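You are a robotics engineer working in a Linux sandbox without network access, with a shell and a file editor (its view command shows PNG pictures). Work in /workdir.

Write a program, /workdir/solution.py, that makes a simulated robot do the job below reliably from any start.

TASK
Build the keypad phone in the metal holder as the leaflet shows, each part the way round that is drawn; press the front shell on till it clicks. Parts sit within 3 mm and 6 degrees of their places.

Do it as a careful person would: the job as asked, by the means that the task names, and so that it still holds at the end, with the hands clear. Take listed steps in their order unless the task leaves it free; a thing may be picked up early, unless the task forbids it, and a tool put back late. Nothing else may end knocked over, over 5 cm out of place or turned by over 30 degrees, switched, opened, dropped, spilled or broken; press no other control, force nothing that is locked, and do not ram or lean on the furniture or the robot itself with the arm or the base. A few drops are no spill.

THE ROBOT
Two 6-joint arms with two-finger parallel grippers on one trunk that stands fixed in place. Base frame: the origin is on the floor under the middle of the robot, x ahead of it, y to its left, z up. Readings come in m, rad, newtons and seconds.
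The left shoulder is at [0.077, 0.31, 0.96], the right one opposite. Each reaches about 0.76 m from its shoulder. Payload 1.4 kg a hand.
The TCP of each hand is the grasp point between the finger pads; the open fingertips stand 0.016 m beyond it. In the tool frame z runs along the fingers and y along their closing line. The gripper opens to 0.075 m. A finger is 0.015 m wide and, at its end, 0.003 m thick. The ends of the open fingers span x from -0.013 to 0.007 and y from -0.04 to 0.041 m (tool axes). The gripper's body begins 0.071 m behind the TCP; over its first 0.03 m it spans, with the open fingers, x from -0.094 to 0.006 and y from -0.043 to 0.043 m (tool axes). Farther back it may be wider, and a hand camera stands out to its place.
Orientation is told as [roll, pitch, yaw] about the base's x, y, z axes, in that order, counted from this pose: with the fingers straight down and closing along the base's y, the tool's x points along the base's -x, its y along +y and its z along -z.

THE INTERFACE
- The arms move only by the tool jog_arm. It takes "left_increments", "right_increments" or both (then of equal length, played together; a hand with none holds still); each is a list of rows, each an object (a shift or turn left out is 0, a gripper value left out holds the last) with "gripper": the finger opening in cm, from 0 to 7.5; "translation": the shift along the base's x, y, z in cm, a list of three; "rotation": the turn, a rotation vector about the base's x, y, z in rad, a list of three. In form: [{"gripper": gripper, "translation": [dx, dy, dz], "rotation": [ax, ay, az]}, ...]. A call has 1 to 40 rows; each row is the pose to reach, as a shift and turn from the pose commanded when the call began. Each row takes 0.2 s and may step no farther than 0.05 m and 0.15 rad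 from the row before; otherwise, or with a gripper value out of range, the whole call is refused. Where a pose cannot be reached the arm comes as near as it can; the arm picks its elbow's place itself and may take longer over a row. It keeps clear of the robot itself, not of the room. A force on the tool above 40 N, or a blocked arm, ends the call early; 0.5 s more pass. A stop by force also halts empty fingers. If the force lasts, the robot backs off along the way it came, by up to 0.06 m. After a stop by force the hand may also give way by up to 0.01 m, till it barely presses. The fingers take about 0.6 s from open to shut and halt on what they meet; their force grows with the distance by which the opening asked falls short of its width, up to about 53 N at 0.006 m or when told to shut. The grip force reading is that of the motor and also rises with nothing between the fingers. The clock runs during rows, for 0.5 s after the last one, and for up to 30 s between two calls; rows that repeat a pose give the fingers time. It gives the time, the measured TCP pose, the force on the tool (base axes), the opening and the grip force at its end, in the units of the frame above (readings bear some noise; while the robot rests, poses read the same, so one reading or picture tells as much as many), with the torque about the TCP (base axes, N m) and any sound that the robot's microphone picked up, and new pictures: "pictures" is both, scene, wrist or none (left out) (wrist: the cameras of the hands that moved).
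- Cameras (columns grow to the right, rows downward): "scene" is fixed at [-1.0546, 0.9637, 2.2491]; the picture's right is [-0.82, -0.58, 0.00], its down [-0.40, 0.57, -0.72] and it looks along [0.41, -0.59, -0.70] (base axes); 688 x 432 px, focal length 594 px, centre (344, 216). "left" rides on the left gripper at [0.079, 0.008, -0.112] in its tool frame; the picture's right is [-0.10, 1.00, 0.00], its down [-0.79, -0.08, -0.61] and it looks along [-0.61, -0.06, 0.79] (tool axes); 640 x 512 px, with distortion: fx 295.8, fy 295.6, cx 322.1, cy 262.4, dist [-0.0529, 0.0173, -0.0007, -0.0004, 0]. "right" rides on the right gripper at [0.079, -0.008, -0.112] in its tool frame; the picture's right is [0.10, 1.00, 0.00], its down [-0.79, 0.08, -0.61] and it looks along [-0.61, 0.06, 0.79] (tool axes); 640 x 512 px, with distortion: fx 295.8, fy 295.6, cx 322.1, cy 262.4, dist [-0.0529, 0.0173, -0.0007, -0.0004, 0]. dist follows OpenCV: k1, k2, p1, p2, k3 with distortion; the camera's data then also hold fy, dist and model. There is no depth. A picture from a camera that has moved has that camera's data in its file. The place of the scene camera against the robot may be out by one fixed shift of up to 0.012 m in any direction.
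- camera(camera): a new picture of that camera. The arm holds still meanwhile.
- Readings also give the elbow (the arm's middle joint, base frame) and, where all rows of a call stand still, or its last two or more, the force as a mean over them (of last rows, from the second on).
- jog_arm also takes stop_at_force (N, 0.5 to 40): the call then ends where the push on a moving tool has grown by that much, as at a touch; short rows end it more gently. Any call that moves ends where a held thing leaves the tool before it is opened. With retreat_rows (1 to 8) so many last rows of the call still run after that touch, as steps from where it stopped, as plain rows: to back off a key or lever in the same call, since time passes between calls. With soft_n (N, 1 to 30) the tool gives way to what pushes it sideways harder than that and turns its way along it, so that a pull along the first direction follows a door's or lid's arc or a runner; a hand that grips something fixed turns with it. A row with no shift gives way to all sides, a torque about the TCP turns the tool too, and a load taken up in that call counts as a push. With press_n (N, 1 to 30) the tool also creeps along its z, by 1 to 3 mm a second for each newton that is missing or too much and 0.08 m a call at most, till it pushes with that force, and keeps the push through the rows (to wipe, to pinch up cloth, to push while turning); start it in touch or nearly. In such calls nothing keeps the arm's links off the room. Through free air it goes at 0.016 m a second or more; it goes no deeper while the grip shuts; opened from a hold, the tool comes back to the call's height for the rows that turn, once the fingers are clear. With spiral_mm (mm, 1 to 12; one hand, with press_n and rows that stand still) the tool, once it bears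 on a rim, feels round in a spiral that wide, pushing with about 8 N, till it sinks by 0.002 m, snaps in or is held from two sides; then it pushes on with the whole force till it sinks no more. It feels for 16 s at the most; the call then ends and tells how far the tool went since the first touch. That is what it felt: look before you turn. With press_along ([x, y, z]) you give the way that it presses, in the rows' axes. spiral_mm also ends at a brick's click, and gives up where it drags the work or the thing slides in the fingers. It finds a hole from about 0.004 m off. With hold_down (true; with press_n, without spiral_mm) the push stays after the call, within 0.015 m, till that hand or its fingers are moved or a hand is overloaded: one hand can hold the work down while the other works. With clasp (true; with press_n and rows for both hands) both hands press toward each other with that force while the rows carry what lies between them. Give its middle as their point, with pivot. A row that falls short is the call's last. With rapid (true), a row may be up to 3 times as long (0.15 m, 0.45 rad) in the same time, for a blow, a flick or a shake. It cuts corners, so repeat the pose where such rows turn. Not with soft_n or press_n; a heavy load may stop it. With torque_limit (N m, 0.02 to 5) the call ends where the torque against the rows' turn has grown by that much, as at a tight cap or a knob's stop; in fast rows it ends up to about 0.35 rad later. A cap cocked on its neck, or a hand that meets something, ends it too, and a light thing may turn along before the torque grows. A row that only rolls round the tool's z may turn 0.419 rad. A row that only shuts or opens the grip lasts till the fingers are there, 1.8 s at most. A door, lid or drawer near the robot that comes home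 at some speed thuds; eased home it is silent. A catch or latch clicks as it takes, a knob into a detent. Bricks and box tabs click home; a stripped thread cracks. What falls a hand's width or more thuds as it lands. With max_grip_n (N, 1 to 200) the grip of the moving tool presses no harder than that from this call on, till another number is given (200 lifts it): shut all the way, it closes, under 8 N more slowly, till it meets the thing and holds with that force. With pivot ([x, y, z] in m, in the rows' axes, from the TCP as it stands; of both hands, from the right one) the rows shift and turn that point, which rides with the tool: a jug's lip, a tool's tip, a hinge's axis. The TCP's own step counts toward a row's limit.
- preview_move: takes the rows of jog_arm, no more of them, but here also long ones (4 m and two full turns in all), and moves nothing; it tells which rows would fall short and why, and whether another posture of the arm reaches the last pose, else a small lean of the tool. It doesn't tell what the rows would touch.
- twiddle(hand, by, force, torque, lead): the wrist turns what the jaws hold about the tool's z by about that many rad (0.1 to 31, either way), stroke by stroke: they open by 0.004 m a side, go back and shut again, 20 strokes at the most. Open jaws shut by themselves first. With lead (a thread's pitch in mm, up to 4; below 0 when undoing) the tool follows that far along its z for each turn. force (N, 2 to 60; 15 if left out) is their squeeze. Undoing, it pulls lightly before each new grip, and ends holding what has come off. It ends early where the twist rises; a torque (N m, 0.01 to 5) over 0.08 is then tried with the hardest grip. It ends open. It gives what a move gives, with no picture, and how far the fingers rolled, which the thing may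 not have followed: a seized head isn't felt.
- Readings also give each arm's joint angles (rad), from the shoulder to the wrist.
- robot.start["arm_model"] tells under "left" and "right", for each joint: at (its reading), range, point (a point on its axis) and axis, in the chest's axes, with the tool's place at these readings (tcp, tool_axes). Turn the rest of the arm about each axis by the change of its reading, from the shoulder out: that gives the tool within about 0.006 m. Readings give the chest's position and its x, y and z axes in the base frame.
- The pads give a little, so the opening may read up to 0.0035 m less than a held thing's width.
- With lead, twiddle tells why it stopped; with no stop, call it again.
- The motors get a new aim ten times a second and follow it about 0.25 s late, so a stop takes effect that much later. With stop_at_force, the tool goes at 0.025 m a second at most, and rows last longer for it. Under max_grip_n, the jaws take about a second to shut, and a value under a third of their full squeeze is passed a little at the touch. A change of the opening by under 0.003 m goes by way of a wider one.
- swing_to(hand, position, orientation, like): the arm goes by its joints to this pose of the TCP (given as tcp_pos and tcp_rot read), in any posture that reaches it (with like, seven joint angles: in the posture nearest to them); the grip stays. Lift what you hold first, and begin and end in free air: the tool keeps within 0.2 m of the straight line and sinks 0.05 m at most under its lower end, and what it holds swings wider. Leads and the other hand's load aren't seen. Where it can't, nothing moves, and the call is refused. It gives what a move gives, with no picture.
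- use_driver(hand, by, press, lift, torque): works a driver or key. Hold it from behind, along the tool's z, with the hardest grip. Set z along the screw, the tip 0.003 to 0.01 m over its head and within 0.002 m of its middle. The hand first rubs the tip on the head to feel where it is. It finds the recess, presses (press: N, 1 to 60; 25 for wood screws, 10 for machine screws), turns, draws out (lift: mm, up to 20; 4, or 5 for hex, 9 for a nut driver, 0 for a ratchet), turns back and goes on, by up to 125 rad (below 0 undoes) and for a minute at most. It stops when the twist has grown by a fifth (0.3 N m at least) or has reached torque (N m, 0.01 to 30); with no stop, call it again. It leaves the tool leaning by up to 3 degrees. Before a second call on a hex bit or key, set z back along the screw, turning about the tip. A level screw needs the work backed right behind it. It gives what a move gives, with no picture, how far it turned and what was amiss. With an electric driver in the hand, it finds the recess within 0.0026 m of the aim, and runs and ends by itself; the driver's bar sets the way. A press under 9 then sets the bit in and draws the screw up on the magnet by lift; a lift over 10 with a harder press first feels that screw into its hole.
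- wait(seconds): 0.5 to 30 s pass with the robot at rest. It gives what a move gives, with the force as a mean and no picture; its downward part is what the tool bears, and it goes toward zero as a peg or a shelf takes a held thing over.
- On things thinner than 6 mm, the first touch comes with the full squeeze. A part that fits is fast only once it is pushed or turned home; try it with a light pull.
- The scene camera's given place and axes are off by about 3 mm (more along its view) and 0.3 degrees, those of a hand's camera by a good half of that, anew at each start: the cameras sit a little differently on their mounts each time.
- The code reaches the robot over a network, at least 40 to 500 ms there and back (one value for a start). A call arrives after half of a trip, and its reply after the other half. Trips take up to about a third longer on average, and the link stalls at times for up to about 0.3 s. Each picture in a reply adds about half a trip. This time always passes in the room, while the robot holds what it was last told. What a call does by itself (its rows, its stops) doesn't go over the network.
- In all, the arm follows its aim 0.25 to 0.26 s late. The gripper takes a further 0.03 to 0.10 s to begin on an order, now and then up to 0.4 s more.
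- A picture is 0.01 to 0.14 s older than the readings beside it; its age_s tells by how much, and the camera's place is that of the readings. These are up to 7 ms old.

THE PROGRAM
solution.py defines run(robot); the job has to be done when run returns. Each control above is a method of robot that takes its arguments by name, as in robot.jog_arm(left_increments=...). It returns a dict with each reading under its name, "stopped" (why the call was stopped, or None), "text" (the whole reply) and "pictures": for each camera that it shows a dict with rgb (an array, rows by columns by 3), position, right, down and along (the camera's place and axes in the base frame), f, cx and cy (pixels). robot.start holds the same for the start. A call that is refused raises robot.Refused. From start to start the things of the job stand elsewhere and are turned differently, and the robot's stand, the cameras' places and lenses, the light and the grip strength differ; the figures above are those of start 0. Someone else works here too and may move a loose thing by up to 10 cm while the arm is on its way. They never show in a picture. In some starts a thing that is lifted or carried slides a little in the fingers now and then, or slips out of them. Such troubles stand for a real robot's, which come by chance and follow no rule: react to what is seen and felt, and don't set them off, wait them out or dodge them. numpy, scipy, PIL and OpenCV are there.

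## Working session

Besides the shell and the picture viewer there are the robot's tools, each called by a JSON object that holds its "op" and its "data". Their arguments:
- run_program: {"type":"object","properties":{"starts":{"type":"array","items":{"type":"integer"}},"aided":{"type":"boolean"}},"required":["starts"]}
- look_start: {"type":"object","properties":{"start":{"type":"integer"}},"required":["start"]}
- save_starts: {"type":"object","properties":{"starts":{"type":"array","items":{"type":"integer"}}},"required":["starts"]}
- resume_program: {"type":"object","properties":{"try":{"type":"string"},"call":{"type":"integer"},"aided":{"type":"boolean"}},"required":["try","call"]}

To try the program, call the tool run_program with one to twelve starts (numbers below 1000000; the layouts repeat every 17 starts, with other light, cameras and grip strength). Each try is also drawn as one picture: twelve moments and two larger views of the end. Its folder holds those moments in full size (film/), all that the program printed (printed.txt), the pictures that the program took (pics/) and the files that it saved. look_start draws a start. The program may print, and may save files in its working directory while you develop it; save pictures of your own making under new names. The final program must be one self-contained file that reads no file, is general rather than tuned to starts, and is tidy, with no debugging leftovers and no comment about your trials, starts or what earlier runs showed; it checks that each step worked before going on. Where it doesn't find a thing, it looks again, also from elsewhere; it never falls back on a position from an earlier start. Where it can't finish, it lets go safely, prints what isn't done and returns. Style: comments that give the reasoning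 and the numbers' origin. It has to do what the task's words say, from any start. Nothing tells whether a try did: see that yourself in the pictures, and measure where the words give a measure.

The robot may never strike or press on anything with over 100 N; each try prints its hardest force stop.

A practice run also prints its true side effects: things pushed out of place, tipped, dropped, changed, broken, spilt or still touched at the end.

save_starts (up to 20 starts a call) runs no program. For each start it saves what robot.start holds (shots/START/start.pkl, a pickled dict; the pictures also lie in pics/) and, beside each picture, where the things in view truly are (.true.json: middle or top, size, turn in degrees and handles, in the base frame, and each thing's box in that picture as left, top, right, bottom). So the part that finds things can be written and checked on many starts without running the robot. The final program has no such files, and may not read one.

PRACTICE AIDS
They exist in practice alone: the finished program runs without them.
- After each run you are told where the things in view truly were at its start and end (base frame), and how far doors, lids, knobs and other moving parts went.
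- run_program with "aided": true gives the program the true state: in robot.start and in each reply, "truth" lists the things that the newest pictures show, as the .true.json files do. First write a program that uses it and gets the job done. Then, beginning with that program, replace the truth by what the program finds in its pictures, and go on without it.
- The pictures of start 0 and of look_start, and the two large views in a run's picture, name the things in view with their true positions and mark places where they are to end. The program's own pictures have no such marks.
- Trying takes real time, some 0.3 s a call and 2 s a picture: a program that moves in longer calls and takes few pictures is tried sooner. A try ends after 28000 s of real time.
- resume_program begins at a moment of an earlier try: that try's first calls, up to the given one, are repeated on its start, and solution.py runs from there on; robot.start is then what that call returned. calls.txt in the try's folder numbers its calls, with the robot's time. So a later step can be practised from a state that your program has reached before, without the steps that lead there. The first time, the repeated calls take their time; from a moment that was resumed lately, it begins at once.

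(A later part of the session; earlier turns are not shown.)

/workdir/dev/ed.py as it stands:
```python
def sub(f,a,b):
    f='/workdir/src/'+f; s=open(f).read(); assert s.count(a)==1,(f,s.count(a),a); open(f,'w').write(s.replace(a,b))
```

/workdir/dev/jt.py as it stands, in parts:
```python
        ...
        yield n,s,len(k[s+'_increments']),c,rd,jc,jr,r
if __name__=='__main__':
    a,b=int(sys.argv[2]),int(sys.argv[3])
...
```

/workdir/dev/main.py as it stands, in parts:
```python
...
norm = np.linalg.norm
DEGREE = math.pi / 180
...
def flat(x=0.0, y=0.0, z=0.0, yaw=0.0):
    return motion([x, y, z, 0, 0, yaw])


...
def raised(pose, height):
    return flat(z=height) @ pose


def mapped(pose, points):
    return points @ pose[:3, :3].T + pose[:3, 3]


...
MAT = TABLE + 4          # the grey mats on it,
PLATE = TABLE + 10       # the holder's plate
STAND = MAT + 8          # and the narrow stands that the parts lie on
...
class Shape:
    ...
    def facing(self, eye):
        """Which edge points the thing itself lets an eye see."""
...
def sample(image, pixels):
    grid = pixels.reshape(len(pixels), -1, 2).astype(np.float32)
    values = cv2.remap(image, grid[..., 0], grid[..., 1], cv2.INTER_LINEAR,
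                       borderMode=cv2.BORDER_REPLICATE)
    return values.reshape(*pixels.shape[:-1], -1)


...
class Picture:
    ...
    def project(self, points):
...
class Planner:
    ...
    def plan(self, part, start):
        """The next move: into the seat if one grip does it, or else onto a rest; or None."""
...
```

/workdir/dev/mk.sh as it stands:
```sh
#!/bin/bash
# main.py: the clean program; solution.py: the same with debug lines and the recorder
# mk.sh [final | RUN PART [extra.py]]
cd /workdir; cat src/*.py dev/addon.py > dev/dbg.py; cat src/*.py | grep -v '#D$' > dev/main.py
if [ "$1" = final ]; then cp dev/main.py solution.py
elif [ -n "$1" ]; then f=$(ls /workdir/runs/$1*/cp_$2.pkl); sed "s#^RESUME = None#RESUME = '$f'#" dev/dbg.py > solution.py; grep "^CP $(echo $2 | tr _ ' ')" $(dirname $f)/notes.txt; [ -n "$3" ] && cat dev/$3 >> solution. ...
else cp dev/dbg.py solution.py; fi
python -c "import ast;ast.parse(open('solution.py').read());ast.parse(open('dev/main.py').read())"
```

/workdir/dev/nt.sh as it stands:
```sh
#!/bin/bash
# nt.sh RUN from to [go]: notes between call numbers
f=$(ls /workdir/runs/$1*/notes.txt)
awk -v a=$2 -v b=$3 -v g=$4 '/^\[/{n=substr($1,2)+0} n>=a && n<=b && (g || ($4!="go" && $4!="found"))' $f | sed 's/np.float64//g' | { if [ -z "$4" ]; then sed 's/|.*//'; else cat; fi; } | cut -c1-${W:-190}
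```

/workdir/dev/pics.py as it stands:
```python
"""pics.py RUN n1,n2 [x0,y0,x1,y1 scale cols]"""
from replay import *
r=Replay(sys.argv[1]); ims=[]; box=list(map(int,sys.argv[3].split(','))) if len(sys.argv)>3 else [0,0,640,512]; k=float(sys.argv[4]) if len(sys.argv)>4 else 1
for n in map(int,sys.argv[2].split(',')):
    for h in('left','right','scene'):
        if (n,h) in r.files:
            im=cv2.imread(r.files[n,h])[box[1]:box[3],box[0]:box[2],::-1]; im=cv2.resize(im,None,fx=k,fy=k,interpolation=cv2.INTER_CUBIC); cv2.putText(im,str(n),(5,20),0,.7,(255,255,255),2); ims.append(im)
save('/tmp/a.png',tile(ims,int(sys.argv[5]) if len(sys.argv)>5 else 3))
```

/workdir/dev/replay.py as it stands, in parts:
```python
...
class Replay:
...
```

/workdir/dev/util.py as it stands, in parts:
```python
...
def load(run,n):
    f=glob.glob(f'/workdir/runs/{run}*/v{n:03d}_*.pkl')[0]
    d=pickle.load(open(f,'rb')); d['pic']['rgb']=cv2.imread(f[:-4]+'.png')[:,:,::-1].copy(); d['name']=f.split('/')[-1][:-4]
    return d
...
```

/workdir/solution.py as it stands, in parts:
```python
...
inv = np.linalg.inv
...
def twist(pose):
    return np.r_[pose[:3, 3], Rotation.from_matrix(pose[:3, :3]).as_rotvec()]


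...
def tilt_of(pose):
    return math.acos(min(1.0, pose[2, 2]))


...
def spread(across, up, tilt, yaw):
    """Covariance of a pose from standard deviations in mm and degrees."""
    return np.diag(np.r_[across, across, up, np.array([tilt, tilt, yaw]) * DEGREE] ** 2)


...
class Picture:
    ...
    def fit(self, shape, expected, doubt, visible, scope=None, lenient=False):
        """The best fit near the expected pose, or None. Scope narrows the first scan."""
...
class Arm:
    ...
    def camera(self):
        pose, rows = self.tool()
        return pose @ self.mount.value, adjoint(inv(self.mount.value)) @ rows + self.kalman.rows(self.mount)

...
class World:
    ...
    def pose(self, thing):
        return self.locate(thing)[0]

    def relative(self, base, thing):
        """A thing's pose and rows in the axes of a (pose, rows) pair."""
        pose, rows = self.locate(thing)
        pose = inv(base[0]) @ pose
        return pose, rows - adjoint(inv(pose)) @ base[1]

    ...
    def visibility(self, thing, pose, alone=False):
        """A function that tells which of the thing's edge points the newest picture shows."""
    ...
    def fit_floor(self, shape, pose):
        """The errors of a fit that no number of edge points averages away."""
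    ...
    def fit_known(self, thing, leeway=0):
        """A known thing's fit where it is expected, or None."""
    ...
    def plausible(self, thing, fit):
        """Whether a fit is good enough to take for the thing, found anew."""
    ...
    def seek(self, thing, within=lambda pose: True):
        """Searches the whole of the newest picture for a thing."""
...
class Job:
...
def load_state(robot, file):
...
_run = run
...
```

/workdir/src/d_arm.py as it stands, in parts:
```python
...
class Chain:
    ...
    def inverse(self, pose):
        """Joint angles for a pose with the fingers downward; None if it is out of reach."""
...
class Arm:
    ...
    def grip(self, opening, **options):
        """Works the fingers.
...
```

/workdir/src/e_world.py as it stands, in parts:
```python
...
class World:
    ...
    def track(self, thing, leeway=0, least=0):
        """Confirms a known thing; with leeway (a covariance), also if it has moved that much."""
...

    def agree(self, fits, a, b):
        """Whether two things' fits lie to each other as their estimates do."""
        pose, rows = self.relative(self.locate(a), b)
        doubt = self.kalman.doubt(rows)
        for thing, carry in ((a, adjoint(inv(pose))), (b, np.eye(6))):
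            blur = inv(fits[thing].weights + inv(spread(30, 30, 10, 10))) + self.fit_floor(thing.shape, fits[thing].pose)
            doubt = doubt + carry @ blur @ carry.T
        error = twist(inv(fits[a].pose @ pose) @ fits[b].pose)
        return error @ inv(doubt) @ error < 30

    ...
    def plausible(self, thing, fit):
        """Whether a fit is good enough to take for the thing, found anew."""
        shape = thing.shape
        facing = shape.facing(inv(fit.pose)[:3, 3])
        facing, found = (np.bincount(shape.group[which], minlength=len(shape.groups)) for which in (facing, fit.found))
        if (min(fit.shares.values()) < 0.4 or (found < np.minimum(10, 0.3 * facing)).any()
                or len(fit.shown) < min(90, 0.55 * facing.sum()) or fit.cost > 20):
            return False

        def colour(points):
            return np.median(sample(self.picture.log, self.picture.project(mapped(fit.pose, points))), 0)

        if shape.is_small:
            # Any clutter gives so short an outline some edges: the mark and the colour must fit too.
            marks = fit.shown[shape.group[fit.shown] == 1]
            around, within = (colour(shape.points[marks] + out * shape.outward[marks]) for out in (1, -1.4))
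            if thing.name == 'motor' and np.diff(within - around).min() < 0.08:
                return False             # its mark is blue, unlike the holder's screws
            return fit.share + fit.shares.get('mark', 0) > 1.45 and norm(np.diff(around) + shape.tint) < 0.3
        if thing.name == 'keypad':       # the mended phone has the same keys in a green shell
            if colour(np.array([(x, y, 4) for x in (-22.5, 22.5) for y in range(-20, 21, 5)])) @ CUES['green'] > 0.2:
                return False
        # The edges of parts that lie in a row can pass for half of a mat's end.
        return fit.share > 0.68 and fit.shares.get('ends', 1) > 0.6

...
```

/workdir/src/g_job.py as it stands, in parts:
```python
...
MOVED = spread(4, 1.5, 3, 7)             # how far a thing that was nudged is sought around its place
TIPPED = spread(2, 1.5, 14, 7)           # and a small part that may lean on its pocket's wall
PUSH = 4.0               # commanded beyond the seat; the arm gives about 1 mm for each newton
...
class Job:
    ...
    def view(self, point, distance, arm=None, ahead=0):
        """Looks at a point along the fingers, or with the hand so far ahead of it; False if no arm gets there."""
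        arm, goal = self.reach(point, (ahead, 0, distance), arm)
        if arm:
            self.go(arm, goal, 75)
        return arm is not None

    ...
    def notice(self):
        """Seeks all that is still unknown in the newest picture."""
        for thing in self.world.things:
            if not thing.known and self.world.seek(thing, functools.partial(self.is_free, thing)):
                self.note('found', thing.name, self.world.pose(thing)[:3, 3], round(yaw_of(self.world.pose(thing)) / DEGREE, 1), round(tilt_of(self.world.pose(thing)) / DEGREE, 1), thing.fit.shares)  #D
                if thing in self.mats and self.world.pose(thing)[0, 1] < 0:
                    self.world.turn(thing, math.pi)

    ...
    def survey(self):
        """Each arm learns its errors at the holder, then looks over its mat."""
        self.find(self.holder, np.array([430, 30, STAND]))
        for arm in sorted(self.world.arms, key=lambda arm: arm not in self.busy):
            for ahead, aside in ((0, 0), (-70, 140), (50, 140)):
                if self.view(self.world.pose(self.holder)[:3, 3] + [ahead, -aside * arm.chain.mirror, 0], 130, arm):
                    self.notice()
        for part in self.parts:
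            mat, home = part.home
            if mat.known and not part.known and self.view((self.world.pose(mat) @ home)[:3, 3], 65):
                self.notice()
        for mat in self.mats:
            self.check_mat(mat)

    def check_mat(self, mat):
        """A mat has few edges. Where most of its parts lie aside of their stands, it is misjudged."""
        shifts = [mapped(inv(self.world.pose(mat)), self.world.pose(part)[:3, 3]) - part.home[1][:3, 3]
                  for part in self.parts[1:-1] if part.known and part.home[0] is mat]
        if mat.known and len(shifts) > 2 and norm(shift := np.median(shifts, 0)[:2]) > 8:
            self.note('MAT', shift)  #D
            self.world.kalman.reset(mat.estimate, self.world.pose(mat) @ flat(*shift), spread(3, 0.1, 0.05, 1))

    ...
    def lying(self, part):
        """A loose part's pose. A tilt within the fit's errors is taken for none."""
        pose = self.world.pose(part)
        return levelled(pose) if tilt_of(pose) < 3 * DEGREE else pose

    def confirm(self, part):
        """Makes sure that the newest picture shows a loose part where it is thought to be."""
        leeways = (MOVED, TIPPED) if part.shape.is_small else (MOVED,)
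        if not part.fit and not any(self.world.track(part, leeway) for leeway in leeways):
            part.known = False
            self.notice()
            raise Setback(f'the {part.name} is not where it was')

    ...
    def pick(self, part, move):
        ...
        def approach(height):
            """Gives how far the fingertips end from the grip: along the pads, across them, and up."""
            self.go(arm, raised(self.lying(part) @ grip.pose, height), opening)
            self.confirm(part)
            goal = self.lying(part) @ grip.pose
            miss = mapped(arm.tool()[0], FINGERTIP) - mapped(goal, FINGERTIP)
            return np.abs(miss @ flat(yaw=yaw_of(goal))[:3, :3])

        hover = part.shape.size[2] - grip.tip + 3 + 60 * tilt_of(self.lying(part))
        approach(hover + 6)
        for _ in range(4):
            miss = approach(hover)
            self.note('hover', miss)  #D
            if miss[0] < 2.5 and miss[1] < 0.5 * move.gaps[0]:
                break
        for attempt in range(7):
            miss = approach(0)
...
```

```bash
cd /workdir/dev; cat > old.py <<'EOF'
"""at(run, cp, n): replays with the run's own code up to the look of call n and gives (module, job)"""
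import sys,io,contextlib,importlib.util; from replay import *
def at(run,cp,n):
    r=Replay(run); spec=importlib.util.spec_from_file_location('own',r.d+'/solution.py'); m=importlib.util.module_from_spec(spec); spec.loader.exec_module(m)
    job=m.load_state(r,f'{r.d}/cp_{cp}.pkl') if cp else m.Job(r); o=m.Job.look
    def look(s,arm):
        o(s,arm)
        if r.n>=n: raise End('done')
    m.Job.look=look; m.LIMIT=99; m.restore=lambda j:job; m.Job.withdraw=lambda s:None
    try:
        with contextlib.redirect_stdout(io.StringIO()): m._run(r)
    except End as e: print(e, r.n)
    m.Job.look=o
    return m,job
EOF
cat > t1.py <<'EOF'
from old import *
m,job=at('025_start51','torch',172); w=job.world; part=job.parts[2]
print(part.name, m.twist(m.inv(w.pose(job.rear)@part.seats[1])@w.pose(part)))
expected, rows = w.relative(w.arm.camera(), part); doubt=w.kalman.doubt(rows)+m.MOVED
vis=w.visibility(part,expected); print(len(vis(expected)), len(w.visibility(part,expected,True)(expected)))
for D in (m.MOVED, m.spread(2,1.5,14,7)):
  doubt=w.kalman.doubt(rows)+D
  f=w.picture.fit(part.shape,expected,doubt+w.fit_floor(part.shape,expected),vis)
  print(f.share,f.shares,f.cost,len(f.shown),m.twist(m.inv(expected)@f.pose),w.plausible(part,f), w.fit_known(part,D))
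op=w.plausible
def pl(t,f):
    r=op(t,f); print('plaus',round(f.share,2),f.shares,round(f.cost,1),len(f.shown),(w.arm.camera()[0]@f.pose)[:3,3],r); return r
w.plausible=pl
part.known=False; print(w.seek(part)); part.lying=(6,12); print(w.seek(part), w.pose(part)[:3,3], m.tilt_of(w.pose(part)))
EOF
python t1.py | sed 's/np.float64//g'
```

```text
resumed 0.0 294.8 [-225.9  491.1  193.1]
done 172
torch [ 0.36 -0.1   0.08 -0.   -0.    0.  ]
60 78
0.75 {'outline': (0.8055555555555556), 'mark': (0.6666666666666666)} 4.73028349501707 60 [-0.21  5.64  0.23  0.02 -0.1   0.11] False None
0.8717948717948718 {'outline': (0.8148148148148148), 'mark': (1.0)} 21.183855948278314 78 [-0.74 -0.94  3.79 -1.06  0.    0.01] False <own.Fit object at 0x7fef20a5b430>
plaus 0.63 {'outline': (0.6111111111111112), 'mark': (0.6666666666666666)} 3.3 78 [537.36 -34.48 752.  ] False
plaus 0.51 {'outline': (0.5370370370370371), 'mark': (0.4583333333333333)} 1.9 78 [487.53 -23.71 744.65] False
plaus 0.36 {'outline': (0.3888888888888889), 'mark': (0.2916666666666667)} 3.4 78 [497.85 -41.89 744.93] False
plaus 0.41 {'outline': (0.35185185185185186), 'mark': (0.5416666666666666)} 0.7 78 [486.23 -30.66 748.23] False
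plaus 0.41 {'outline': (0.42592592592592593), 'mark': (0.375)} 6.0 78 [496.19 -31.77 745.69] False
plaus 0.49 {'outline': (0.5925925925925926), 'mark': (0.25)} 0.3 78 [480.15 -20.17 753.34] False
False
plaus 0.65 {'outline': (0.6481481481481481), 'mark': (0.6666666666666666)} 0.4 78 [537.79 -33.93 751.43] False
plaus 0.5 {'outline': (0.5740740740740741), 'mark': (0.3333333333333333)} 3.9 78 [487.14 -24.86 743.34] False
plaus 0.65 {'outline': (0.7592592592592593), 'mark': (0.4166666666666667)} 5.7 78 [490.45 -44.44 754.75] False
plaus 0.54 {'outline': (0.5925925925925926), 'mark': (0.4166666666666667)} 6.6 78 [488.54 -26.76 739.5 ] False
plaus 0.59 {'outline': (0.7407407407407407), 'mark': (0.25)} 6.4 78 [496.67 -29.95 742.47] False
plaus 0.45 {'outline': (0.5370370370370371), 'mark': (0.25)} 0.6 78 [480.33 -20.94 752.8 ] False
False [543.07 -34.05 751.54] 0.0013675787384932457
```

```bash
cd /workdir/dev; cat > e1.py <<'EOF'
from ed import sub
sub('g_job.py','''        leeways = (MOVED, TIPPED) if part.shape.is_small else (MOVED,)
        if not part.fit and not any(self.world.track(part, leeway) for leeway in leeways):
            part.known = False
''','''        if not part.fit and not self.world.retrace(part, (MOVED, TIPPED) if part.shape.is_small else (MOVED,)):
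            part.known = False
''')
sub('g_job.py','''TIPPED = spread(2, 1.5, 14, 7) ''','''TIPPED = spread(2, 2, 18, 7)   ''')
sub('g_job.py','''hover = part.shape.size[2] - grip.tip + 3 + 60 * tilt_of(self.lying(part))''','''hover = part.shape.size[2] - grip.tip + 3 + max(part.shape.size) / 2 * math.sin(tilt_of(self.lying(part)))''')
sub('e_world.py','''    def agree(self, fits, a, b):''','''    def retrace(self, thing, leeways):
        """Confirms a thing with that leeway which gives the best fit."""
        fits = [(fit.merit, k) for k, leeway in enumerate(leeways) if (fit := self.fit_known(thing, leeway))]
        return bool(fits) and self.track(thing, leeways[max(fits)[1]])

    def agree(self, fits, a, b):''')
EOF
python e1.py; cd ..; bash dev/mk.sh; grep -n "TIPPED =" -B2 -A2 src/g_job.py
```

```text
7-GRIP_FORCE = 15          # N; the parts weigh a few grams
8-MOVED = spread(4, 1.5, 3, 7)             # how far a thing that was nudged is sought around its place
9:TIPPED = spread(2, 2, 18, 7)             # and a small part that may lean on its pocket's wall
10-PUSH = 4.0               # commanded beyond the seat; the arm gives about 1 mm for each newton
11-BAR = np.array([0, -1.0, 12.8])          # on the front shell, between its windows
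```

{"op": "run_program", "data": {"starts": [68,69,77,81]}}

```text
start 68: the program ran to its end; ended at 986 s after 340 calls; force stops 0; side effects: none; picture: runs/026_start68/film.png
truly, at the start (base frame, m): rear shell middle [0.523, 0.0, 0.758], turned 158.0 degrees; small battery middle [0.386, 0.19, 0.755], turned 89.0 degrees; loudspeaker middle [0.466, 0.189, 0.755], turned -1.0 degrees; rear camera middle [0.521, 0.188, 0.755], turned -91.0 degrees; vibration motor middle [0.576, 0.187, 0.755], turned -91.0 degrees; torch module middle [0.535, 0.102, 0.755], turned -1.0 degrees; main board middle [0.483, -0.125, 0.754], turned -92.0 degrees; display module middle [0.459, -0.219, 0.754], turned 88.0 degrees; earpiece middle [0.534, -0.222, 0.754], turned -92.0 degrees; keypad middle [0.614, -0.225, 0.756], turned -92.0 degrees; front shell middle [0.638, -0.134, 0.75], turned -92.0 degrees; parts rest middle [0.561, -0.178, 0.746], turned -92.0 degrees; mended phone middle [0.455, -0.36, 0.748], turned -86.0 degrees; boxed charger middle [0.595, -0.36, 0.749], turned -95.0 degrees; brown mailer left inner wall middle [0.455, -0.481, 0.741], turned to -0.0 degrees (shut 90.0, open 0.0); parts rest middle [0.476, 0.143, 0.746], turned -91.0 degrees
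truly, at the end (base frame, m): rear shell middle [0.505, -0.02, 0.756], turned -90.0 degrees; small battery middle [0.482, -0.02, 0.755], turned -90.0 degrees; loudspeaker middle [0.52, -0.02, 0.755], turned 90.0 degrees; rear camera middle [0.538, -0.011, 0.755], turned -90.0 degrees; vibration motor middle [0.538, -0.03, 0.755], turned -90.0 degrees; torch module middle [0.554, -0.02, 0.755], turned 90.0 degrees; main board middle [0.505, -0.02, 0.761], turned -90.0 degrees; display module middle [0.526, -0.02, 0.762], turned -90.0 degrees; earpiece middle [0.555, -0.02, 0.762], turned -90.0 degrees; keypad middle [0.476, -0.02, 0.764], turned -90.0 degrees; front shell middle [0.505, -0.02, 0.761], turned -90.0 degrees; brown mailer left front ear middle [0.376, -0.555, 0.741], turned to -0.0 degrees (shut 90.0, open 0.0); mended phone middle [0.455, -0.36, 0.748], turned -86.0 degrees; brown mailer left inner wall middle [0.455, -0.481, 0.741], turned to -0.0 degrees (shut 90.0, open 0.0); brown mailer left outer wall middle [0.455, -0.545, 0.741], turned to -0.0 degrees (shut 90.0, open 0.0); brown mailer front wall middle [0.375, -0.665, 0.741], turned to 0.0 degrees (shut 90.0, open 0.0)
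truly, parts that move: brown mailer left inner wall turns from 90 (shut) to 0 (open) degrees: -0 at the start, -0 to -0 on the way, -0 at the end; brown mailer left front ear turns from 90 (shut) to 0 (open) degrees: -0 at the start, -0 to -0 on the way, -0 at the end; brown mailer left wall top turns from 90 (shut) to 0 (open) degrees: -0 at the start, -0 to -0 on the way, -0 at the end; brown mailer left outer wall turns from 90 (shut) to 0 (open) degrees: -0 at the start, -0 to -0 on the way, -0 at the end; brown mailer front wall turns from 90 (shut) to 0 (open) degrees: 0 at the start, 0 to 0 on the way, 0 at the end; brown mailer left back ear turns from 90 (shut) to 0 (open) degrees: 0 at the start, 0 to 0 on the way, 0 at the end
Trying again: the earpiece sits too deep in the fingers.
The phone is built, and its front shell has clicked on.
real seconds 1420

start 69: the program ran to its end; ended at 1245 s after 495 calls; force stops 0; side effects: none; picture: runs/026_start69/film.png
truly, at the start (base frame, m): rear shell middle [0.515, 0.049, 0.76], turned 103.0 degrees; small battery middle [0.421, 0.293, 0.755], turned 90.0 degrees; loudspeaker middle [0.501, 0.293, 0.755], turned 0.0 degrees; vibration motor middle [0.611, 0.292, 0.755], turned -90.0 degrees; torch module middle [0.571, 0.208, 0.755], turned 0.0 degrees; main board middle [0.421, -0.042, 0.754], turned -94.0 degrees; display module middle [0.394, -0.136, 0.754], turned 86.0 degrees; earpiece middle [0.469, -0.141, 0.754], turned -94.0 degrees; keypad middle [0.549, -0.147, 0.756], turned -94.0 degrees; front shell middle [0.575, -0.056, 0.75], turned -94.0 degrees; brown mailer left front ear middle [0.376, -0.455, 0.741], turned to -0.0 degrees (shut 90.0, open 0.0);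 brown mailer front wall middle [0.375, -0.565, 0.741], turned to 0.0 degrees (shut 90.0, open 0.0); brown mailer left outer wall middle [0.455, -0.445, 0.741], turned to -0.0 degrees (shut 90.0, open 0.0); brown mailer left wall top middle [0.455, -0.412, 0.741], turned to -0.0 degrees (shut 90.0, open 0.0); brown mailer left inner wall middle [0.455, -0.381, 0.741], turned to -0.0 degrees (shut 90.0, open 0.0); brown mailer middle [0.455, -0.565, 0.741], turned -90.0 degrees
truly, at the end (base frame, m): rear shell middle [0.505, 0.08, 0.756], turned -90.0 degrees; main board middle [0.506, 0.08, 0.761], turned -90.0 degrees; display module middle [0.526, 0.08, 0.762], turned -90.0 degrees; keypad middle [0.477, 0.08, 0.764], turned -90.0 degrees; front shell middle [0.505, 0.08, 0.761], turned -90.0 degrees; brown mailer left front ear middle [0.376, -0.455, 0.741], turned to -0.0 degrees (shut 90.0, open 0.0); brown mailer front wall middle [0.375, -0.565, 0.741], turned to 0.0 degrees (shut 90.0, open 0.0); brown mailer left wall top middle [0.455, -0.412, 0.741], turned to -0.0 degrees (shut 90.0, open 0.0); brown mailer left outer wall middle [0.455, -0.445, 0.741], turned to -0.0 degrees (shut 90.0, open 0.0); brown mailer left inner wall middle [0.455, -0.381, 0.741], turned to -0.0 degrees (shut 90.0, open 0.0); brown mailer middle [0.455, -0.565, 0.741], turned -90.0 degrees; mended phone middle [0.455, -0.26, 0.748], turned -86.0 degrees; brown mailer left back ear middle [0.534, -0.455, 0.741], turned to 0.0 degrees (shut 90.0, open 0.0); brown mailer right front ear middle [0.376, -0.675, 0.741], turned to -0.0 degrees (shut 90.0, open 0.0); parts rest middle [0.511, 0.248, 0.746], turned -90.0 degrees; brown mailer back wall middle [0.536, -0.565, 0.741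], turned to -0.0 degrees (shut 90.0, open 0.0)
truly, parts that move: brown mailer left front ear turns from 90 (shut) to 0 (open) degrees: -0 at the start, -0 to -0 on the way, -0 at the end; brown mailer front wall turns from 90 (shut) to 0 (open) degrees: 0 at the start, 0 to 0 on the way, 0 at the end; brown mailer left outer wall turns from 90 (shut) to 0 (open) degrees: -0 at the start, -0 to -0 on the way, -0 at the end; brown mailer left wall top turns from 90 (shut) to 0 (open) degrees: -0 at the start, -0 to -0 on the way, -0 at the end; brown mailer left inner wall turns from 90 (shut) to 0 (open) degrees: -0 at the start, -0 to -0 on the way, -0 at the end; brown mailer left back ear turns from 90 (shut) to 0 (open) degrees: 0 at the start, 0 to 0 on the way, 0 at the end; brown mailer right front ear turns from 90 (shut) to 0 (open) degrees: -0 at the start, -0 to -0 on the way, -0 at the end; brown mailer left lid wing turns from 90 (shut) to 0 (open) degrees: 0 at the start, 0 to 0 on the way, 0 at the end
Trying again: the earpiece does not go into its place.
The phone is built, and its front shell has clicked on.
real seconds 1871

start 77: the program ran to its end; ended at 270 s after 92 calls; force stops 0; side effects: none; picture: runs/026_start77/film.png
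truly, at the start (base frame, m): rear shell middle [0.462, -0.035, 0.759], turned -91.0 degrees; small battery middle [0.436, 0.175, 0.755], turned 92.0 degrees; loudspeaker middle [0.516, 0.178, 0.755], turned 2.0 degrees; rear camera middle [0.571, 0.179, 0.755], turned -88.0 degrees; vibration motor middle [0.626, 0.181, 0.755], turned -88.0 degrees; torch module middle [0.589, 0.095, 0.755], turned 2.0 degrees; main board middle [0.406, -0.147, 0.754], turned -89.0 degrees; display module middle [0.387, -0.242, 0.754], turned 91.0 degrees; earpiece middle [0.462, -0.241, 0.754], turned -89.0 degrees; keypad middle [0.542, -0.239, 0.756], turned -89.0 degrees; front shell middle [0.561, -0.147, 0.75], turned -89.0 degrees; parts rest middle [0.487, -0.195, 0.746], turned -89.0 degrees; mended phone middle [0.455, -0.36, 0.748], turned -86.0 degrees; boxed charger middle [0.595, -0.36, 0.749], turned -95.0 degrees; brown mailer left inner wall middle [0.455, -0.481, 0.741], turned to -0.0 degrees (shut 90.0, open 0.0); brown mailer left wall top middle [0.455, -0.513, 0.741], turned to -0.0 degrees (shut 90.0, open 0.0)
truly, at the end (base frame, m): rear shell middle [0.505, -0.02, 0.756], turned -90.0 degrees; small battery middle [0.481, -0.02, 0.755], turned -90.0 degrees; loudspeaker middle [0.516, 0.178, 0.755], turned 2.0 degrees; rear camera middle [0.571, 0.179, 0.755], turned -88.0 degrees; vibration motor middle [0.626, 0.181, 0.755], turned -88.0 degrees; torch module middle [0.589, 0.095, 0.755], turned 2.0 degrees; main board middle [0.406, -0.147, 0.754], turned -89.0 degrees; display module middle [0.387, -0.242, 0.754], turned 91.0 degrees; keypad middle [0.542, -0.239, 0.756], turned -89.0 degrees; front shell middle [0.561, -0.147, 0.75], turned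 -89.0 degrees; brown mailer left front ear middle [0.376, -0.555, 0.741], turned to -0.0 degrees (shut 90.0, open 0.0); brown mailer left inner wall middle [0.455, -0.481, 0.741], turned to -0.0 degrees (shut 90.0, open 0.0); mended phone middle [0.455, -0.36, 0.748], turned -86.0 degrees; brown mailer left wall top middle [0.455, -0.513, 0.741], turned to -0.0 degrees (shut 90.0, open 0.0); brown mailer left outer wall middle [0.455, -0.545, 0.741], turned to -0.0 degrees (shut 90.0, open 0.0); brown mailer front wall middle [0.375, -0.665, 0.741], turned to 0.0 degrees (shut 90.0, open 0.0)
truly, parts that move: brown mailer left inner wall turns from 90 (shut) to 0 (open) degrees: -0 at the start, -0 to -0 on the way, -0 at the end; brown mailer left wall top turns from 90 (shut) to 0 (open) degrees: -0 at the start, -0 to -0 on the way, -0 at the end; brown mailer left front ear turns from 90 (shut) to 0 (open) degrees: -0 at the start, -0 to -0 on the way, -0 at the end; brown mailer left outer wall turns from 90 (shut) to 0 (open) degrees: -0 at the start, -0 to -0 on the way, -0 at the end; brown mailer front wall turns from 90 (shut) to 0 (open) degrees: 0 at the start, 0 to 0 on the way, 0 at the end
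RECAL 69
Trying again: no grip on the torch takes it to its seat.
Trying again: no grip on the torch takes it to its seat.
Trying again: no grip on the torch takes it to its seat.
Trying again: no grip on the torch takes it to its seat.
Trying again: no grip on the torch takes it to its seat.
Trying again: no grip on the torch takes it to its seat.
Trying again: no grip on the torch takes it to its seat.
Giving up: too many setbacks. Not done: fitting the torch, fitting the loudspeaker, fitting the motor, fitting the rear camera, fitting the main board, fitting the earpiece, fitting the display, fitting the keypad, fitting the front shell, pressing the front shell on.
real seconds 382

start 81: the program ran to its end; ended at 253 s after 67 calls; force stops 0; side effects: none; picture: runs/026_start81/film.png
truly, at the start (base frame, m): rear shell middle [0.271, 0.03, 0.757], turned -108.0 degrees; small battery middle [0.265, 0.24, 0.755], turned 90.0 degrees; loudspeaker middle [0.345, 0.24, 0.755], turned 0.0 degrees; rear camera middle [0.4, 0.24, 0.755], turned -90.0 degrees; vibration motor middle [0.455, 0.24, 0.755], turned -90.0 degrees; torch module middle [0.415, 0.155, 0.755], turned 0.0 degrees; main board middle [0.25, -0.12, 0.754], turned -92.0 degrees; display module middle [0.227, -0.215, 0.754], turned 88.0 degrees; earpiece middle [0.302, -0.217, 0.754], turned -92.0 degrees; keypad middle [0.382, -0.22, 0.756], turned -92.0 degrees; front shell middle [0.399, -0.102, 0.75], turned -98.0 degrees; parts rest middle [0.329, -0.173, 0.746], turned -92.0 degrees; mended phone middle [0.305, -0.31, 0.748], turned -86.0 degrees; boxed charger middle [0.445, -0.31, 0.749], turned -95.0 degrees; parts rest middle [0.355, 0.195, 0.746], turned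 -90.0 degrees; leaflet middle [0.664, -0.068, 0.873], turned -88.0 degrees
truly, at the end (base frame, m): rear shell middle [0.271, 0.03, 0.757], turned -108.0 degrees; main board middle [0.25, -0.12, 0.754], turned -92.0 degrees; display module middle [0.227, -0.215, 0.754], turned 88.0 degrees; earpiece middle [0.302, -0.217, 0.754], turned -92.0 degrees; keypad middle [0.382, -0.22, 0.756], turned -92.0 degrees; front shell middle [0.399, -0.102, 0.75], turned -98.0 degrees; brown mailer left inner wall middle [0.305, -0.431, 0.741], turned to -0.0 degrees (shut 90.0, open 0.0); brown mailer left wall top middle [0.305, -0.463, 0.741], turned to -0.0 degrees (shut 90.0, open 0.0); brown mailer left outer wall middle [0.305, -0.495, 0.741], turned to -0.0 degrees (shut 90.0, open 0.0); brown mailer left front ear middle [0.226, -0.505, 0.741], turned to -0.0 degrees (shut 90.0, open 0.0); mended phone middle [0.305, -0.31, 0.748], turned -86.0 degrees; brown mailer left back ear middle [0.384, -0.505, 0.741], turned to 0.0 degrees (shut 90.0, open 0.0); boxed charger middle [0.445, -0.31, 0.749], turned -95.0 degrees; brown mailer middle [0.305, -0.615, 0.741], turned -90.0 degrees; brown mailer left lid wing middle [0.465, -0.514, 0.741], turned to 0.0 degrees (shut 90.0, open 0.0); brown mailer front wall middle [0.225, -0.615, 0.741], turned to 0.0 degrees (shut 90.0, open 0.0)
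truly, parts that move: brown mailer left inner wall turns from 90 (shut) to 0 (open) degrees: -0 at the start, -0 to -0 on the way, -0 at the end; brown mailer left wall top turns from 90 (shut) to 0 (open) degrees: -0 at the start, -0 to -0 on the way, -0 at the end; brown mailer left outer wall turns from 90 (shut) to 0 (open) degrees: -0 at the start, -0 to -0 on the way, -0 at the end; brown mailer left front ear turns from 90 (shut) to 0 (open) degrees: -0 at the start, -0 to -0 on the way, -0 at the end; brown mailer left lid wing turns from 90 (shut) to 0 (open) degrees: 0 at the start, 0 to 0 on the way, 0 at the end; brown mailer left back ear turns from 90 (shut) to 0 (open) degrees: 0 at the start, 0 to 0 on the way, 0 at the end; brown mailer front wall turns from 90 (shut) to 0 (open) degrees: 0 at the start, 0 to 0 on the way, 0 at the end; brown mailer tuck flap turns from 90 (shut) to 0 (open) degrees: -0 at the start, -0 to -0 on the way, -0 at the end
Giving up: the holder is nowhere to be seen. Not done: fitting the rear shell, fitting the battery, fitting the torch, fitting the loudspeaker, fitting the motor, fitting the rear camera, fitting the main board, fitting the earpiece, fitting the display, fitting the keypad, fitting the front shell, pressing the front shell on.
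real seconds 315
```

```bash
cd /workdir/dev; W=200 bash nt.sh 026_start81 0 20 go; rm -f /tmp/a.png; python pics.py 026_start81 $(python - <<'EOF'
from replay import *
r=Replay('026_start81'); print(','.join(str(k[0]) for k in sorted(r.files) if k[0]>0)[:14].rstrip(','))
EOF
) 0,0,640,512 0.75 4; python - <<'EOF'
from replay import *
r=Replay('026_start81'); print([k for k in sorted(r.files)])
EOF
```

```text
[3 12s l] go [-0.67 -0.69 -2.2 ] | 
[3 12s l] found front shell [ 390.34 -104.97  745.83] -101.4 0.6 {'outline': (0.9058823529411765), 'screen window': (0.84375), 'key window': (0.8205128205128205), 'slot': (0.5)} | front :0.86/0
[3 12s l] found keypad [ 365.35 -224.97  751.22] -95.7 0.7 {'outline': (0.9420289855072463), 'keys': (0.8571428571428571), 'green key': (0.7727272727272727), 'red key': (0.9545454545454546)} | front :
[3 12s l] found torch [422.01 151.58 752.46] -3.7 0.2 {'outline': (1.0), 'mark': (1.0)} | front :0.86/0 keypad:0.89/0 torch:1.00/0
[3 12s l] found motor [465.79 232.78 752.78] 38.7 0.3 {'outline': (1.0), 'mark': (1.0)} | front :0.86/0 keypad:0.89/0 torch:1.00/0 motor:1.00/1
[5 22s l] go [ 0.1  -0.63 -0.72] | front :0.93/1 keypad:0.90/1 torch:1.00/0
[7 30s l] go [-0.34  0.02  1.28] | front :0.93/1 torch:0.97/0 motor:1.00/0
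[7 30s l] found display [ 420.96 -311.79  756.5 ] 81.7 1.8 {'outline': (1.0), 'screen': (0.5151515151515151), 'flex': (0.7692307692307693)} | front :0.93/1 displa:0.71/2 torch:0.97/0 motor:1.00/0
[7 30s l] found earpiece [ 290.56 -217.23  751.99] 85.6 0.7 {'outline': (0.9555555555555556), 'mark': (1.0)} | front :0.93/1 displa:0.71/2 torch:0.97/0 motor:1.00/0 earpie:0.97/1
[9 40s l] go [-2.1 -0.5  2.5] | front :0.97/2 keypad:0.90/1
[11 48s l] go [-1.94 -0.79 -1.35] | front :0.89/4 torch:0.83/2 motor:1.00/0
[11 48s l] found rear shell [264.59  28.05 753.35] -109.0 9.0 {'outline': (0.9900990099009901), 'rim': (0.8958333333333334), 'pockets': (1.0)} | front :0.89/4 rear s:0.96/1 torch:0.83/2 motor:1.00/0
[11 48s l] found loudspeaker [341.28 236.28 752.17] 179.0 0.5 {'outline': (0.6705882352941176), 'mark': (1.0)} | front :0.89/4 rear s:0.96/1 loudsp:0.76/0 torch:0.83/2 motor:1.00/0
[11 48s l] found rear camera [396.22 235.91 752.03] -0.4 2.8 {'outline': (0.8703703703703703), 'mark': (1.0)} | front :0.89/4 rear s:0.96/1 loudsp:0.76/0 torch:0.83/2 motor:1.00/0 rear c:0.91/5
[14 56s l] go [ 0.01 -0.77 -1.41] | front :0.98/0 torch:0.96/2 motor:1.00/0
[16 63s l] go [0.22 0.07 2.96] | front :0.93/1 rear s:0.91/1 keypad:0.74/1 torch:1.00/1
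[18 70s l] go [-1.83  0.66 -2.85] | front :0.94/0
[20 77s l] go [-0.28 -0.44  0.5 ] | front :0.83/0 rear s:0.98/1 loudsp:0.79/0 torch:0.91/1 rear c:0.89/1
[(0, 'left'), (0, 'right'), (0, 'scene'), (3, 'left'), (5, 'left'), (7, 'left'), (9, 'left'), (11, 'left'), (14, 'left'), (16, 'left'), (18, 'left'), (20, 'left'), (22, 'left'), (24, 'left'), (26, 'left'), (28, 'left'), (30, 'left'), (33, 'right'), (36, 'right'), (39, 'left'), (41, 'left'), (44, 'right'), (46, 'right'), (49, 'left'), (51, 'left'), (54, 'right'), (56, 'right'), (59, 'left'), (61, 'left'), (64, 'right'), (66, 'right')]
```

```bash
cd /workdir/dev; rm -f /tmp/a.png; python pics.py 026_start81 3,5,7,11,16,20 0,0,640,512 1 3
```

```text
(no output)
```

View /tmp/a.png

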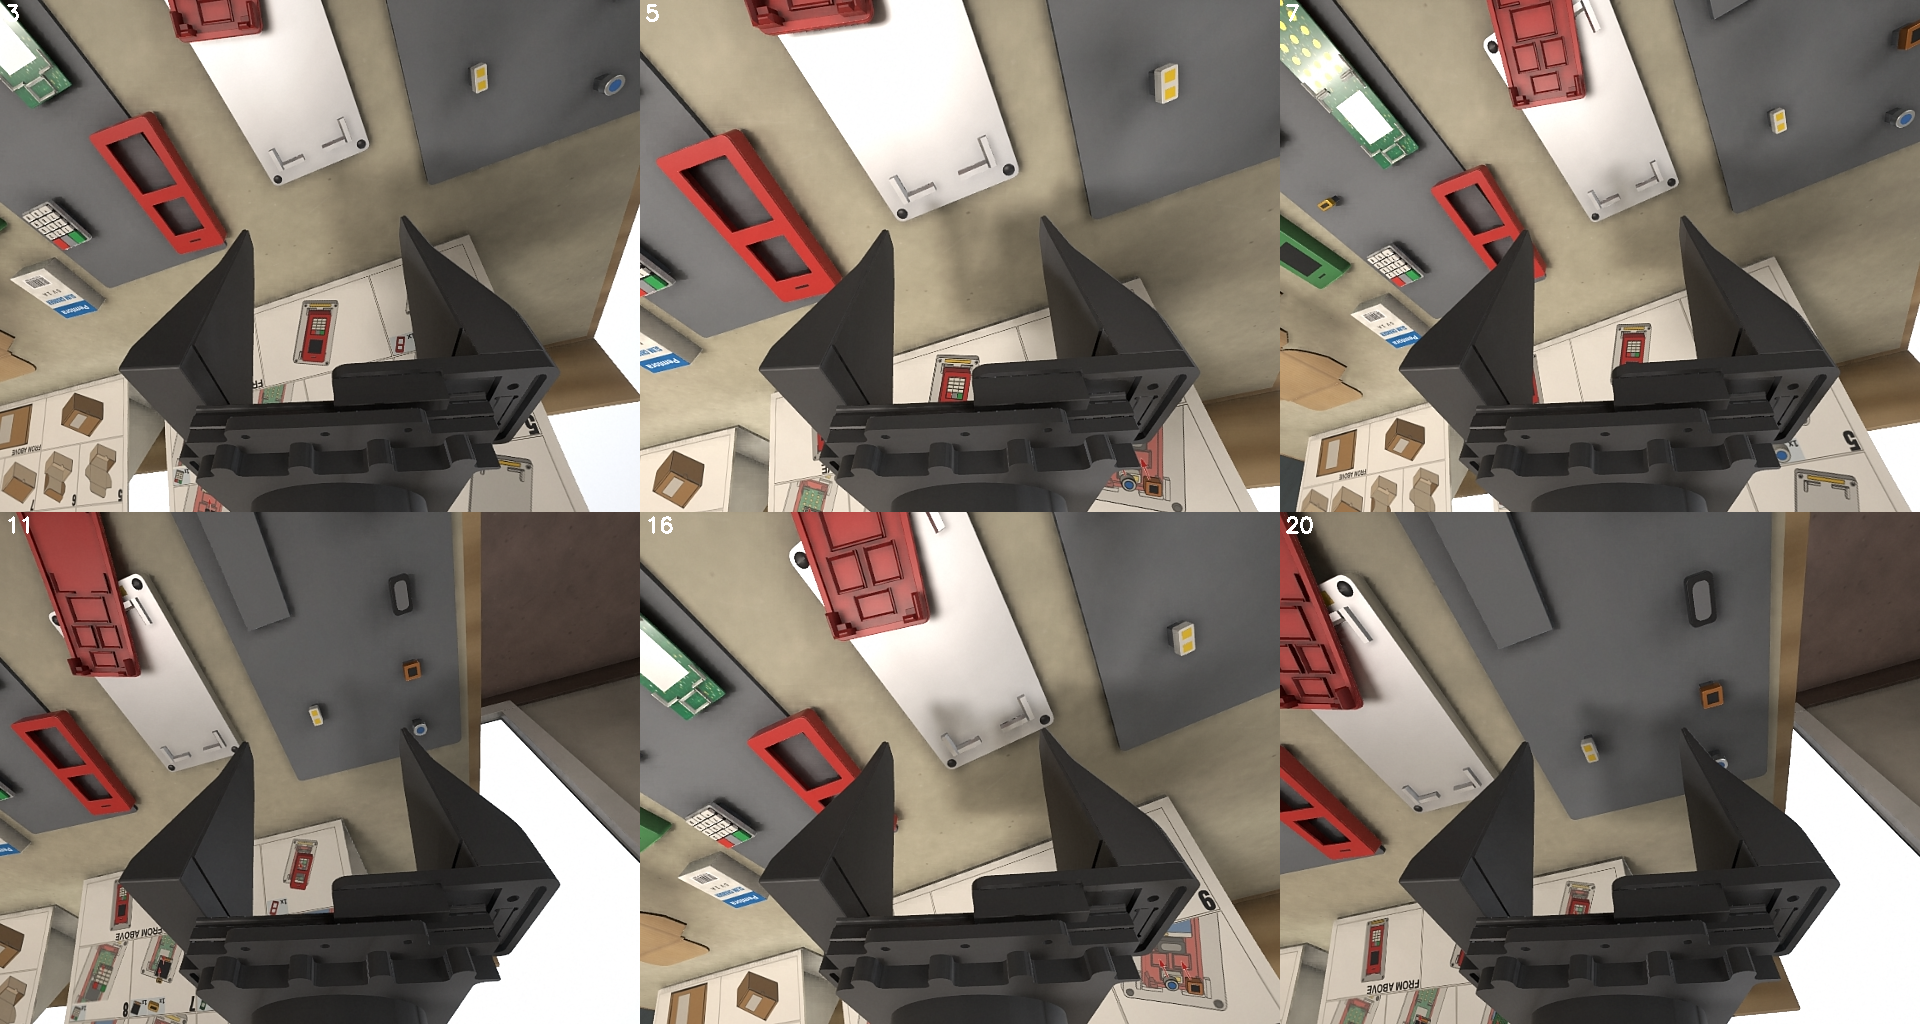

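```bash
cd /workdir/dev; cat > e1.py <<'EOF'
from ed import sub
sub('e_world.py','''        if (min(fit.shares.values()) < 0.4 or (found < np.minimum(10, 0.3 * facing)).any()
                or len(fit.shown) < min(90, 0.55 * facing.sum()) or fit.cost > 20):
            return False

        def colour(points):
            return np.median(sample(self.picture.log, self.picture.project(mapped(fit.pose, points))), 0)

''','''        needed = np.minimum(10, 0.3 * facing)

        def colours(points):
            return sample(self.picture.log, self.picture.project(mapped(fit.pose, points)))

        def colour(points):
            return np.median(colours(points), 0)

        if thing.name == 'holder':       # with its strip covered, a bare other end tells the way round
            turned = fit.pose @ flat(yaw=math.pi)
            in_view = (shape.group[self.visibility(thing, turned)(turned)] == 1).mean() > 0.1
            if in_view and np.abs(np.diff(colours(np.array([(x, 73, 0) for x in range(-22, 23, 4)])))).max() < 0.3:
                needed[1:] = 0, 16
        if (min(fit.shares.values()) < 0.4 or (found < needed).any()
                or len(fit.shown) < min(90, 0.55 * facing.sum()) or fit.cost > 20):
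            return False
''')
sub('g_job.py','''            mat, home = part.home
            if mat.known and not part.known and self.view((self.world.pose(mat) @ home)[:3, 3], 65):
                self.notice()
        for mat in self.mats:
            self.check_mat(mat)
''','''            mat, home = part.home
            if mat.known:
                self.check_mat(mat)
                stand = (self.world.pose(mat) @ home)[:3, 3]
                # Things get moved by 10 cm at most: what was found farther off is in doubt.
                part.known &= part is self.rear or norm(self.world.pose(part)[:3, 3] - stand) < 130
                if not part.known and self.view(stand, 65):
                    self.notice()
''')
sub('g_job.py','''        if mat.known and len(shifts) > 2''','''        if len(shifts) > 2''')
EOF
python e1.py; cd ..; bash dev/mk.sh; cd dev; cat > t_plan.py <<'EOF'
"""t_plan.py [layouts]: the moves that the planner would choose, from true poses"""
import sys,os; from replay import *; import dbg; from dbg import *
class R:
    class Refused(Exception): pass
def things(k):
    T={}
    for f in glob.glob(f'/workdir/shots/{k}/pics/*.true.json'):
        for t in json.load(open(f))['things']: T[NAMES.get(t['name'],t['name'])]=t
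    return T
def setup(k):
    r=R(); r.start=pickle.load(open(f'/workdir/shots/{k}/start.pkl','rb')); r.n=0; job=Job(r); w=job.world; T=things(k)
    def put(t,p): t.estimate.value=p; t.known=True
    def pose(n,z): t=T[n]; return flat(1000*t['middle'][0],1000*t['middle'][1],z,t['turn']*DEGREE if 'turn' in t else t['turn_deg']*DEGREE)
    m=T['mended phone']['middle'] if 'mended phone' in T else None
    b=T['brown mailer left inner wall']['middle'] if m is None else None
    put(job.holder,flat(1000*m[0]+50,1000*m[1]+340,PLATE,-math.pi/2) if m else flat(1000*b[0]+50,1000*b[1]+461,PLATE,-math.pi/2))
    P={p.name:p for p in job.parts}
    for mat,n in zip(job.mats,('torch','keypad')):
        put(mat,pose(n,STAND)@flat(yaw=-math.pi/2*(n=='torch'))@inv(P[n].home[1]))
    for p in job.parts:
        turn={'battery':2,'display':2,'torch':1,'loudspeaker':1}.get(p.name,0)
        put(p,pose(p.name,MAT if p is job.front else 1000*T[p.name]['middle'][2]-6) if p in(job.rear,job.front) else w.pose(p.home[0])@p.home[1]@flat(yaw=turn*math.pi/2))
    def is_clear(arm,goal):
        return CLEAR(arm,goal)
    job.planner.is_clear=is_clear
    return job
CLEAR=lambda arm,goal:True
if __name__=='__main__':
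  for k in map(int,sys.argv[1:]) if sys.argv[1:] else range(17):
    job=setup(k); w=job.world; out=[]
    for p in job.parts:
        s=''
        for i in range(4):
            start=w.pose(p); m=job.planner.plan(p,start)
            if m is None: s+=' NONE'; break
            end=w.pose(m.base)@m.place; e=[m.arm.chain.inverse(raised(x@m.grip.pose,5))[2] for x in(start,end)]
            s+=f' {m.arm.side[0]}{round(m.grip.lean/DEGREE)}/{min(e):.2f}'+('' if m.cost<6 else f'({m.cost:.0f})'); p.estimate.value=end
            if m.seating: break
        p.estimate.value=w.pose(p.parent)@p.seats[0]; out.append(p.name[:3]+s)
    print(k,w.pose(job.holder)[:2,3].round(),' |'.join(out),flush=True)
EOF
python - <<'EOF'
import json,glob
print(json.load(open(glob.glob('/workdir/shots/1/pics/*scene.true.json')[0]))['things'][0])
EOF
python t_plan.py
```

```text
{'name': 'rear shell', 'centre': [0.515, 0.049, 0.76], 'size': [0.052, 0.122, 0.012], 'yaw': 103.0, 'tilt': 0, 'foot_top_z': [0.754, 0.766], 'box': [480, 239, 517, 260]}Traceback (most recent call last):
  File "/workdir/dev/t_plan.py", line 30, in <module>
    job=setup(k); w=job.world; out=[]
  File "/workdir/dev/t_plan.py", line 14, in setup
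    m=T['mended phone']['middle'] if 'mended phone' in T else None
      ~~~~~~~~~~~~~~~~~^^^^^^^^^^
KeyError: 'middle'
```

```bash
cd /workdir/dev; sed -i "s/'middle'/'centre'/g; s/t\['turn'\]\*DEGREE if 'turn' in t else t\['turn_deg'\]\*DEGREE/(t['yaw']-(0))*DEGREE/" t_plan.py; time python t_plan.py
```

```text
0 [505. -20.] rea r25/0.90 l25/0.95 |bat l20/0.92 |tor l30/0.77(11) |lou l25/0.89 |mot l30/0.86(8) |rea l25/0.77(6) |mai r20/1.07 |ear r25/0.80(6) |dis r10/1.66 r20/0.88 |key r25/1.01 |fro r30/0.74(9)
1 [505.  80.] rea l20/0.96 l10/0.99 |bat l10/1.19 |tor l20/0.79 |lou l15/1.06 |mot l20/0.87 |rea l20/1.14 |mai l10/0.98 |ear r10/1.43 l20/0.92 |dis r10/1.85 l20/0.86 |key r25/0.74 |fro r25/0.82 l10/0.97
2 [405. -70.] rea r15/1.56 |bat r0/1.04 |tor r20/0.98 |lou l15/0.95 |mot l20/0.90 |rea l20/1.05 |mai r10/1.61 |ear r10/1.32 |dis r10/2.26 r10/1.50 |key r10/1.62 |fro r10/1.46
3 [405.  30.] rea r10/1.17 |bat l10/1.58 |tor l20/1.44 |lou l10/1.39 |mot l10/1.24 |rea l10/1.32 |mai r10/1.17 |ear r15/0.96 |dis r10/2.32 r10/1.02 |key r10/1.32 |fro r10/1.16
4 [405.  30.] rea r10/1.17 l10/1.47 |bat l10/1.58 |tor l20/1.45 |lou l10/1.39 |mot l10/1.24 |rea l10/1.32 |mai r10/1.17 |ear r15/0.96 |dis r10/2.29 r10/1.02 |key r10/1.32 |fro r10/1.16
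5 [455. -20.] rea r10/1.11 |bat l10/2.14 l10/1.06 |tor l25/1.02 |lou l20/1.10 |mot l20/0.90 |rea l20/1.03 |mai r10/1.11 |ear r20/1.05 |dis r10/2.14 r15/1.11 |key r10/1.25 |fro r10/1.13 r10/1.11
6 [405.  80.] rea l10/1.35 |bat l10/1.76 |tor l20/1.63 |lou l10/1.57 |mot l10/1.42 |rea l10/1.51 |mai l10/1.49 |ear l25/0.96 |dis r10/2.27 l10/1.00 |key r10/1.00 |fro r10/1.01 l10/1.48
7 [455. 130.] rea l10/1.52 l10/1.52 |bat l10/1.65 |tor l20/1.47 |lou l10/1.43 |mot l10/1.18 |rea l10/1.34 |mai l10/1.40 |ear l20/0.85 |dis r10/1.77 l10/1.11 |key r15/1.08 l10/1.39 |fro r25/0.85 l10/1.39
8 [455. -70.] rea r10/1.26 r10/1.33 |bat l10/1.99 l20/1.02 |tor l30/0.82(10) |lou l25/0.92 |mot l25/0.63(7) |rea l25/0.85 |mai r10/1.33 |ear r10/0.93 |dis r10/2.10 r10/1.18 |key r10/1.16 |fro r15/1.10
9 [505. -20.] rea r20/1.07 |bat l15/0.76 |tor l40/0.62(28) |lou l25/0.88 |mot l30/0.86(8) |rea l25/0.77(6) |mai r20/1.07 |ear r25/0.80(6) |dis r10/2.06 r20/0.88 |key r15/1.11 |fro r20/1.07
10 [405. 130.] rea l10/1.79 |bat l10/1.90 |tor l20/1.67 |lou l10/1.71 |mot l10/1.40 |rea l10/1.64 |mai l10/1.46 |ear l25/0.84 |dis r10/1.94 l15/1.08 |key r20/0.84 |fro l25/0.94
11 [405. -20.] rea l20/0.99 |bat l0/1.10 |tor l20/1.20 |lou l10/1.14 |mot l10/0.94 |rea l10/1.07 |mai r10/1.42 |ear r10/1.10 |dis r10/2.49 r10/1.30 |key r10/1.56 |fro r10/1.42
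12 [405.  80.] rea l10/1.65 |bat l10/1.76 |tor l20/1.63 |lou l10/1.57 |mot l10/1.41 |rea l10/1.50 |mai l10/1.52 |ear l25/0.95 |dis r10/2.19 l10/0.98 |key r10/1.00 |fro l25/0.84 r15/0.96
13 [355.  30.] rea l20/1.88 |bat l10/1.80 |tor l20/1.69 |lou l10/1.64 |mot l10/1.52 |rea l10/1.59 |mai l10/1.30 |ear r10/1.16 |dis r10/2.68 r10/1.33 |key r10/1.55 |fro r10/1.43
14 [355. -20.] rea r10/1.40 |bat l0/1.36 |tor l20/1.47 |lou l10/1.42 |mot l10/1.28 |rea l10/1.37 |mai r10/1.66 |ear r10/1.41 |dis r10/2.52 r10/1.56 |key r10/1.77 |fro r10/1.55 r10/1.66
15 [405.  30.] rea l10/1.46 r10/1.17 |bat l10/1.58 |tor l20/1.44 |lou l10/1.39 |mot l10/1.23 |rea l10/1.32 |mai r10/1.17 |ear r15/0.96 |dis r10/2.29 r10/1.02 |key r10/1.32 |fro r10/1.21 l10/1.21
16 [505. -20.] rea l20/0.88 |bat l10/1.88 l20/1.01 |tor l30/0.76(11) |lou l25/0.88 |mot l30/0.85(8) |rea l25/0.77(6) |mai r20/1.07 |ear r25/0.80(6) |dis r10/1.93 r20/0.88 |key r15/1.07 |fro r20/1.09 r20/1.07
real	8m36.235s
user	8m29.195s
sys	0m0.170s
```

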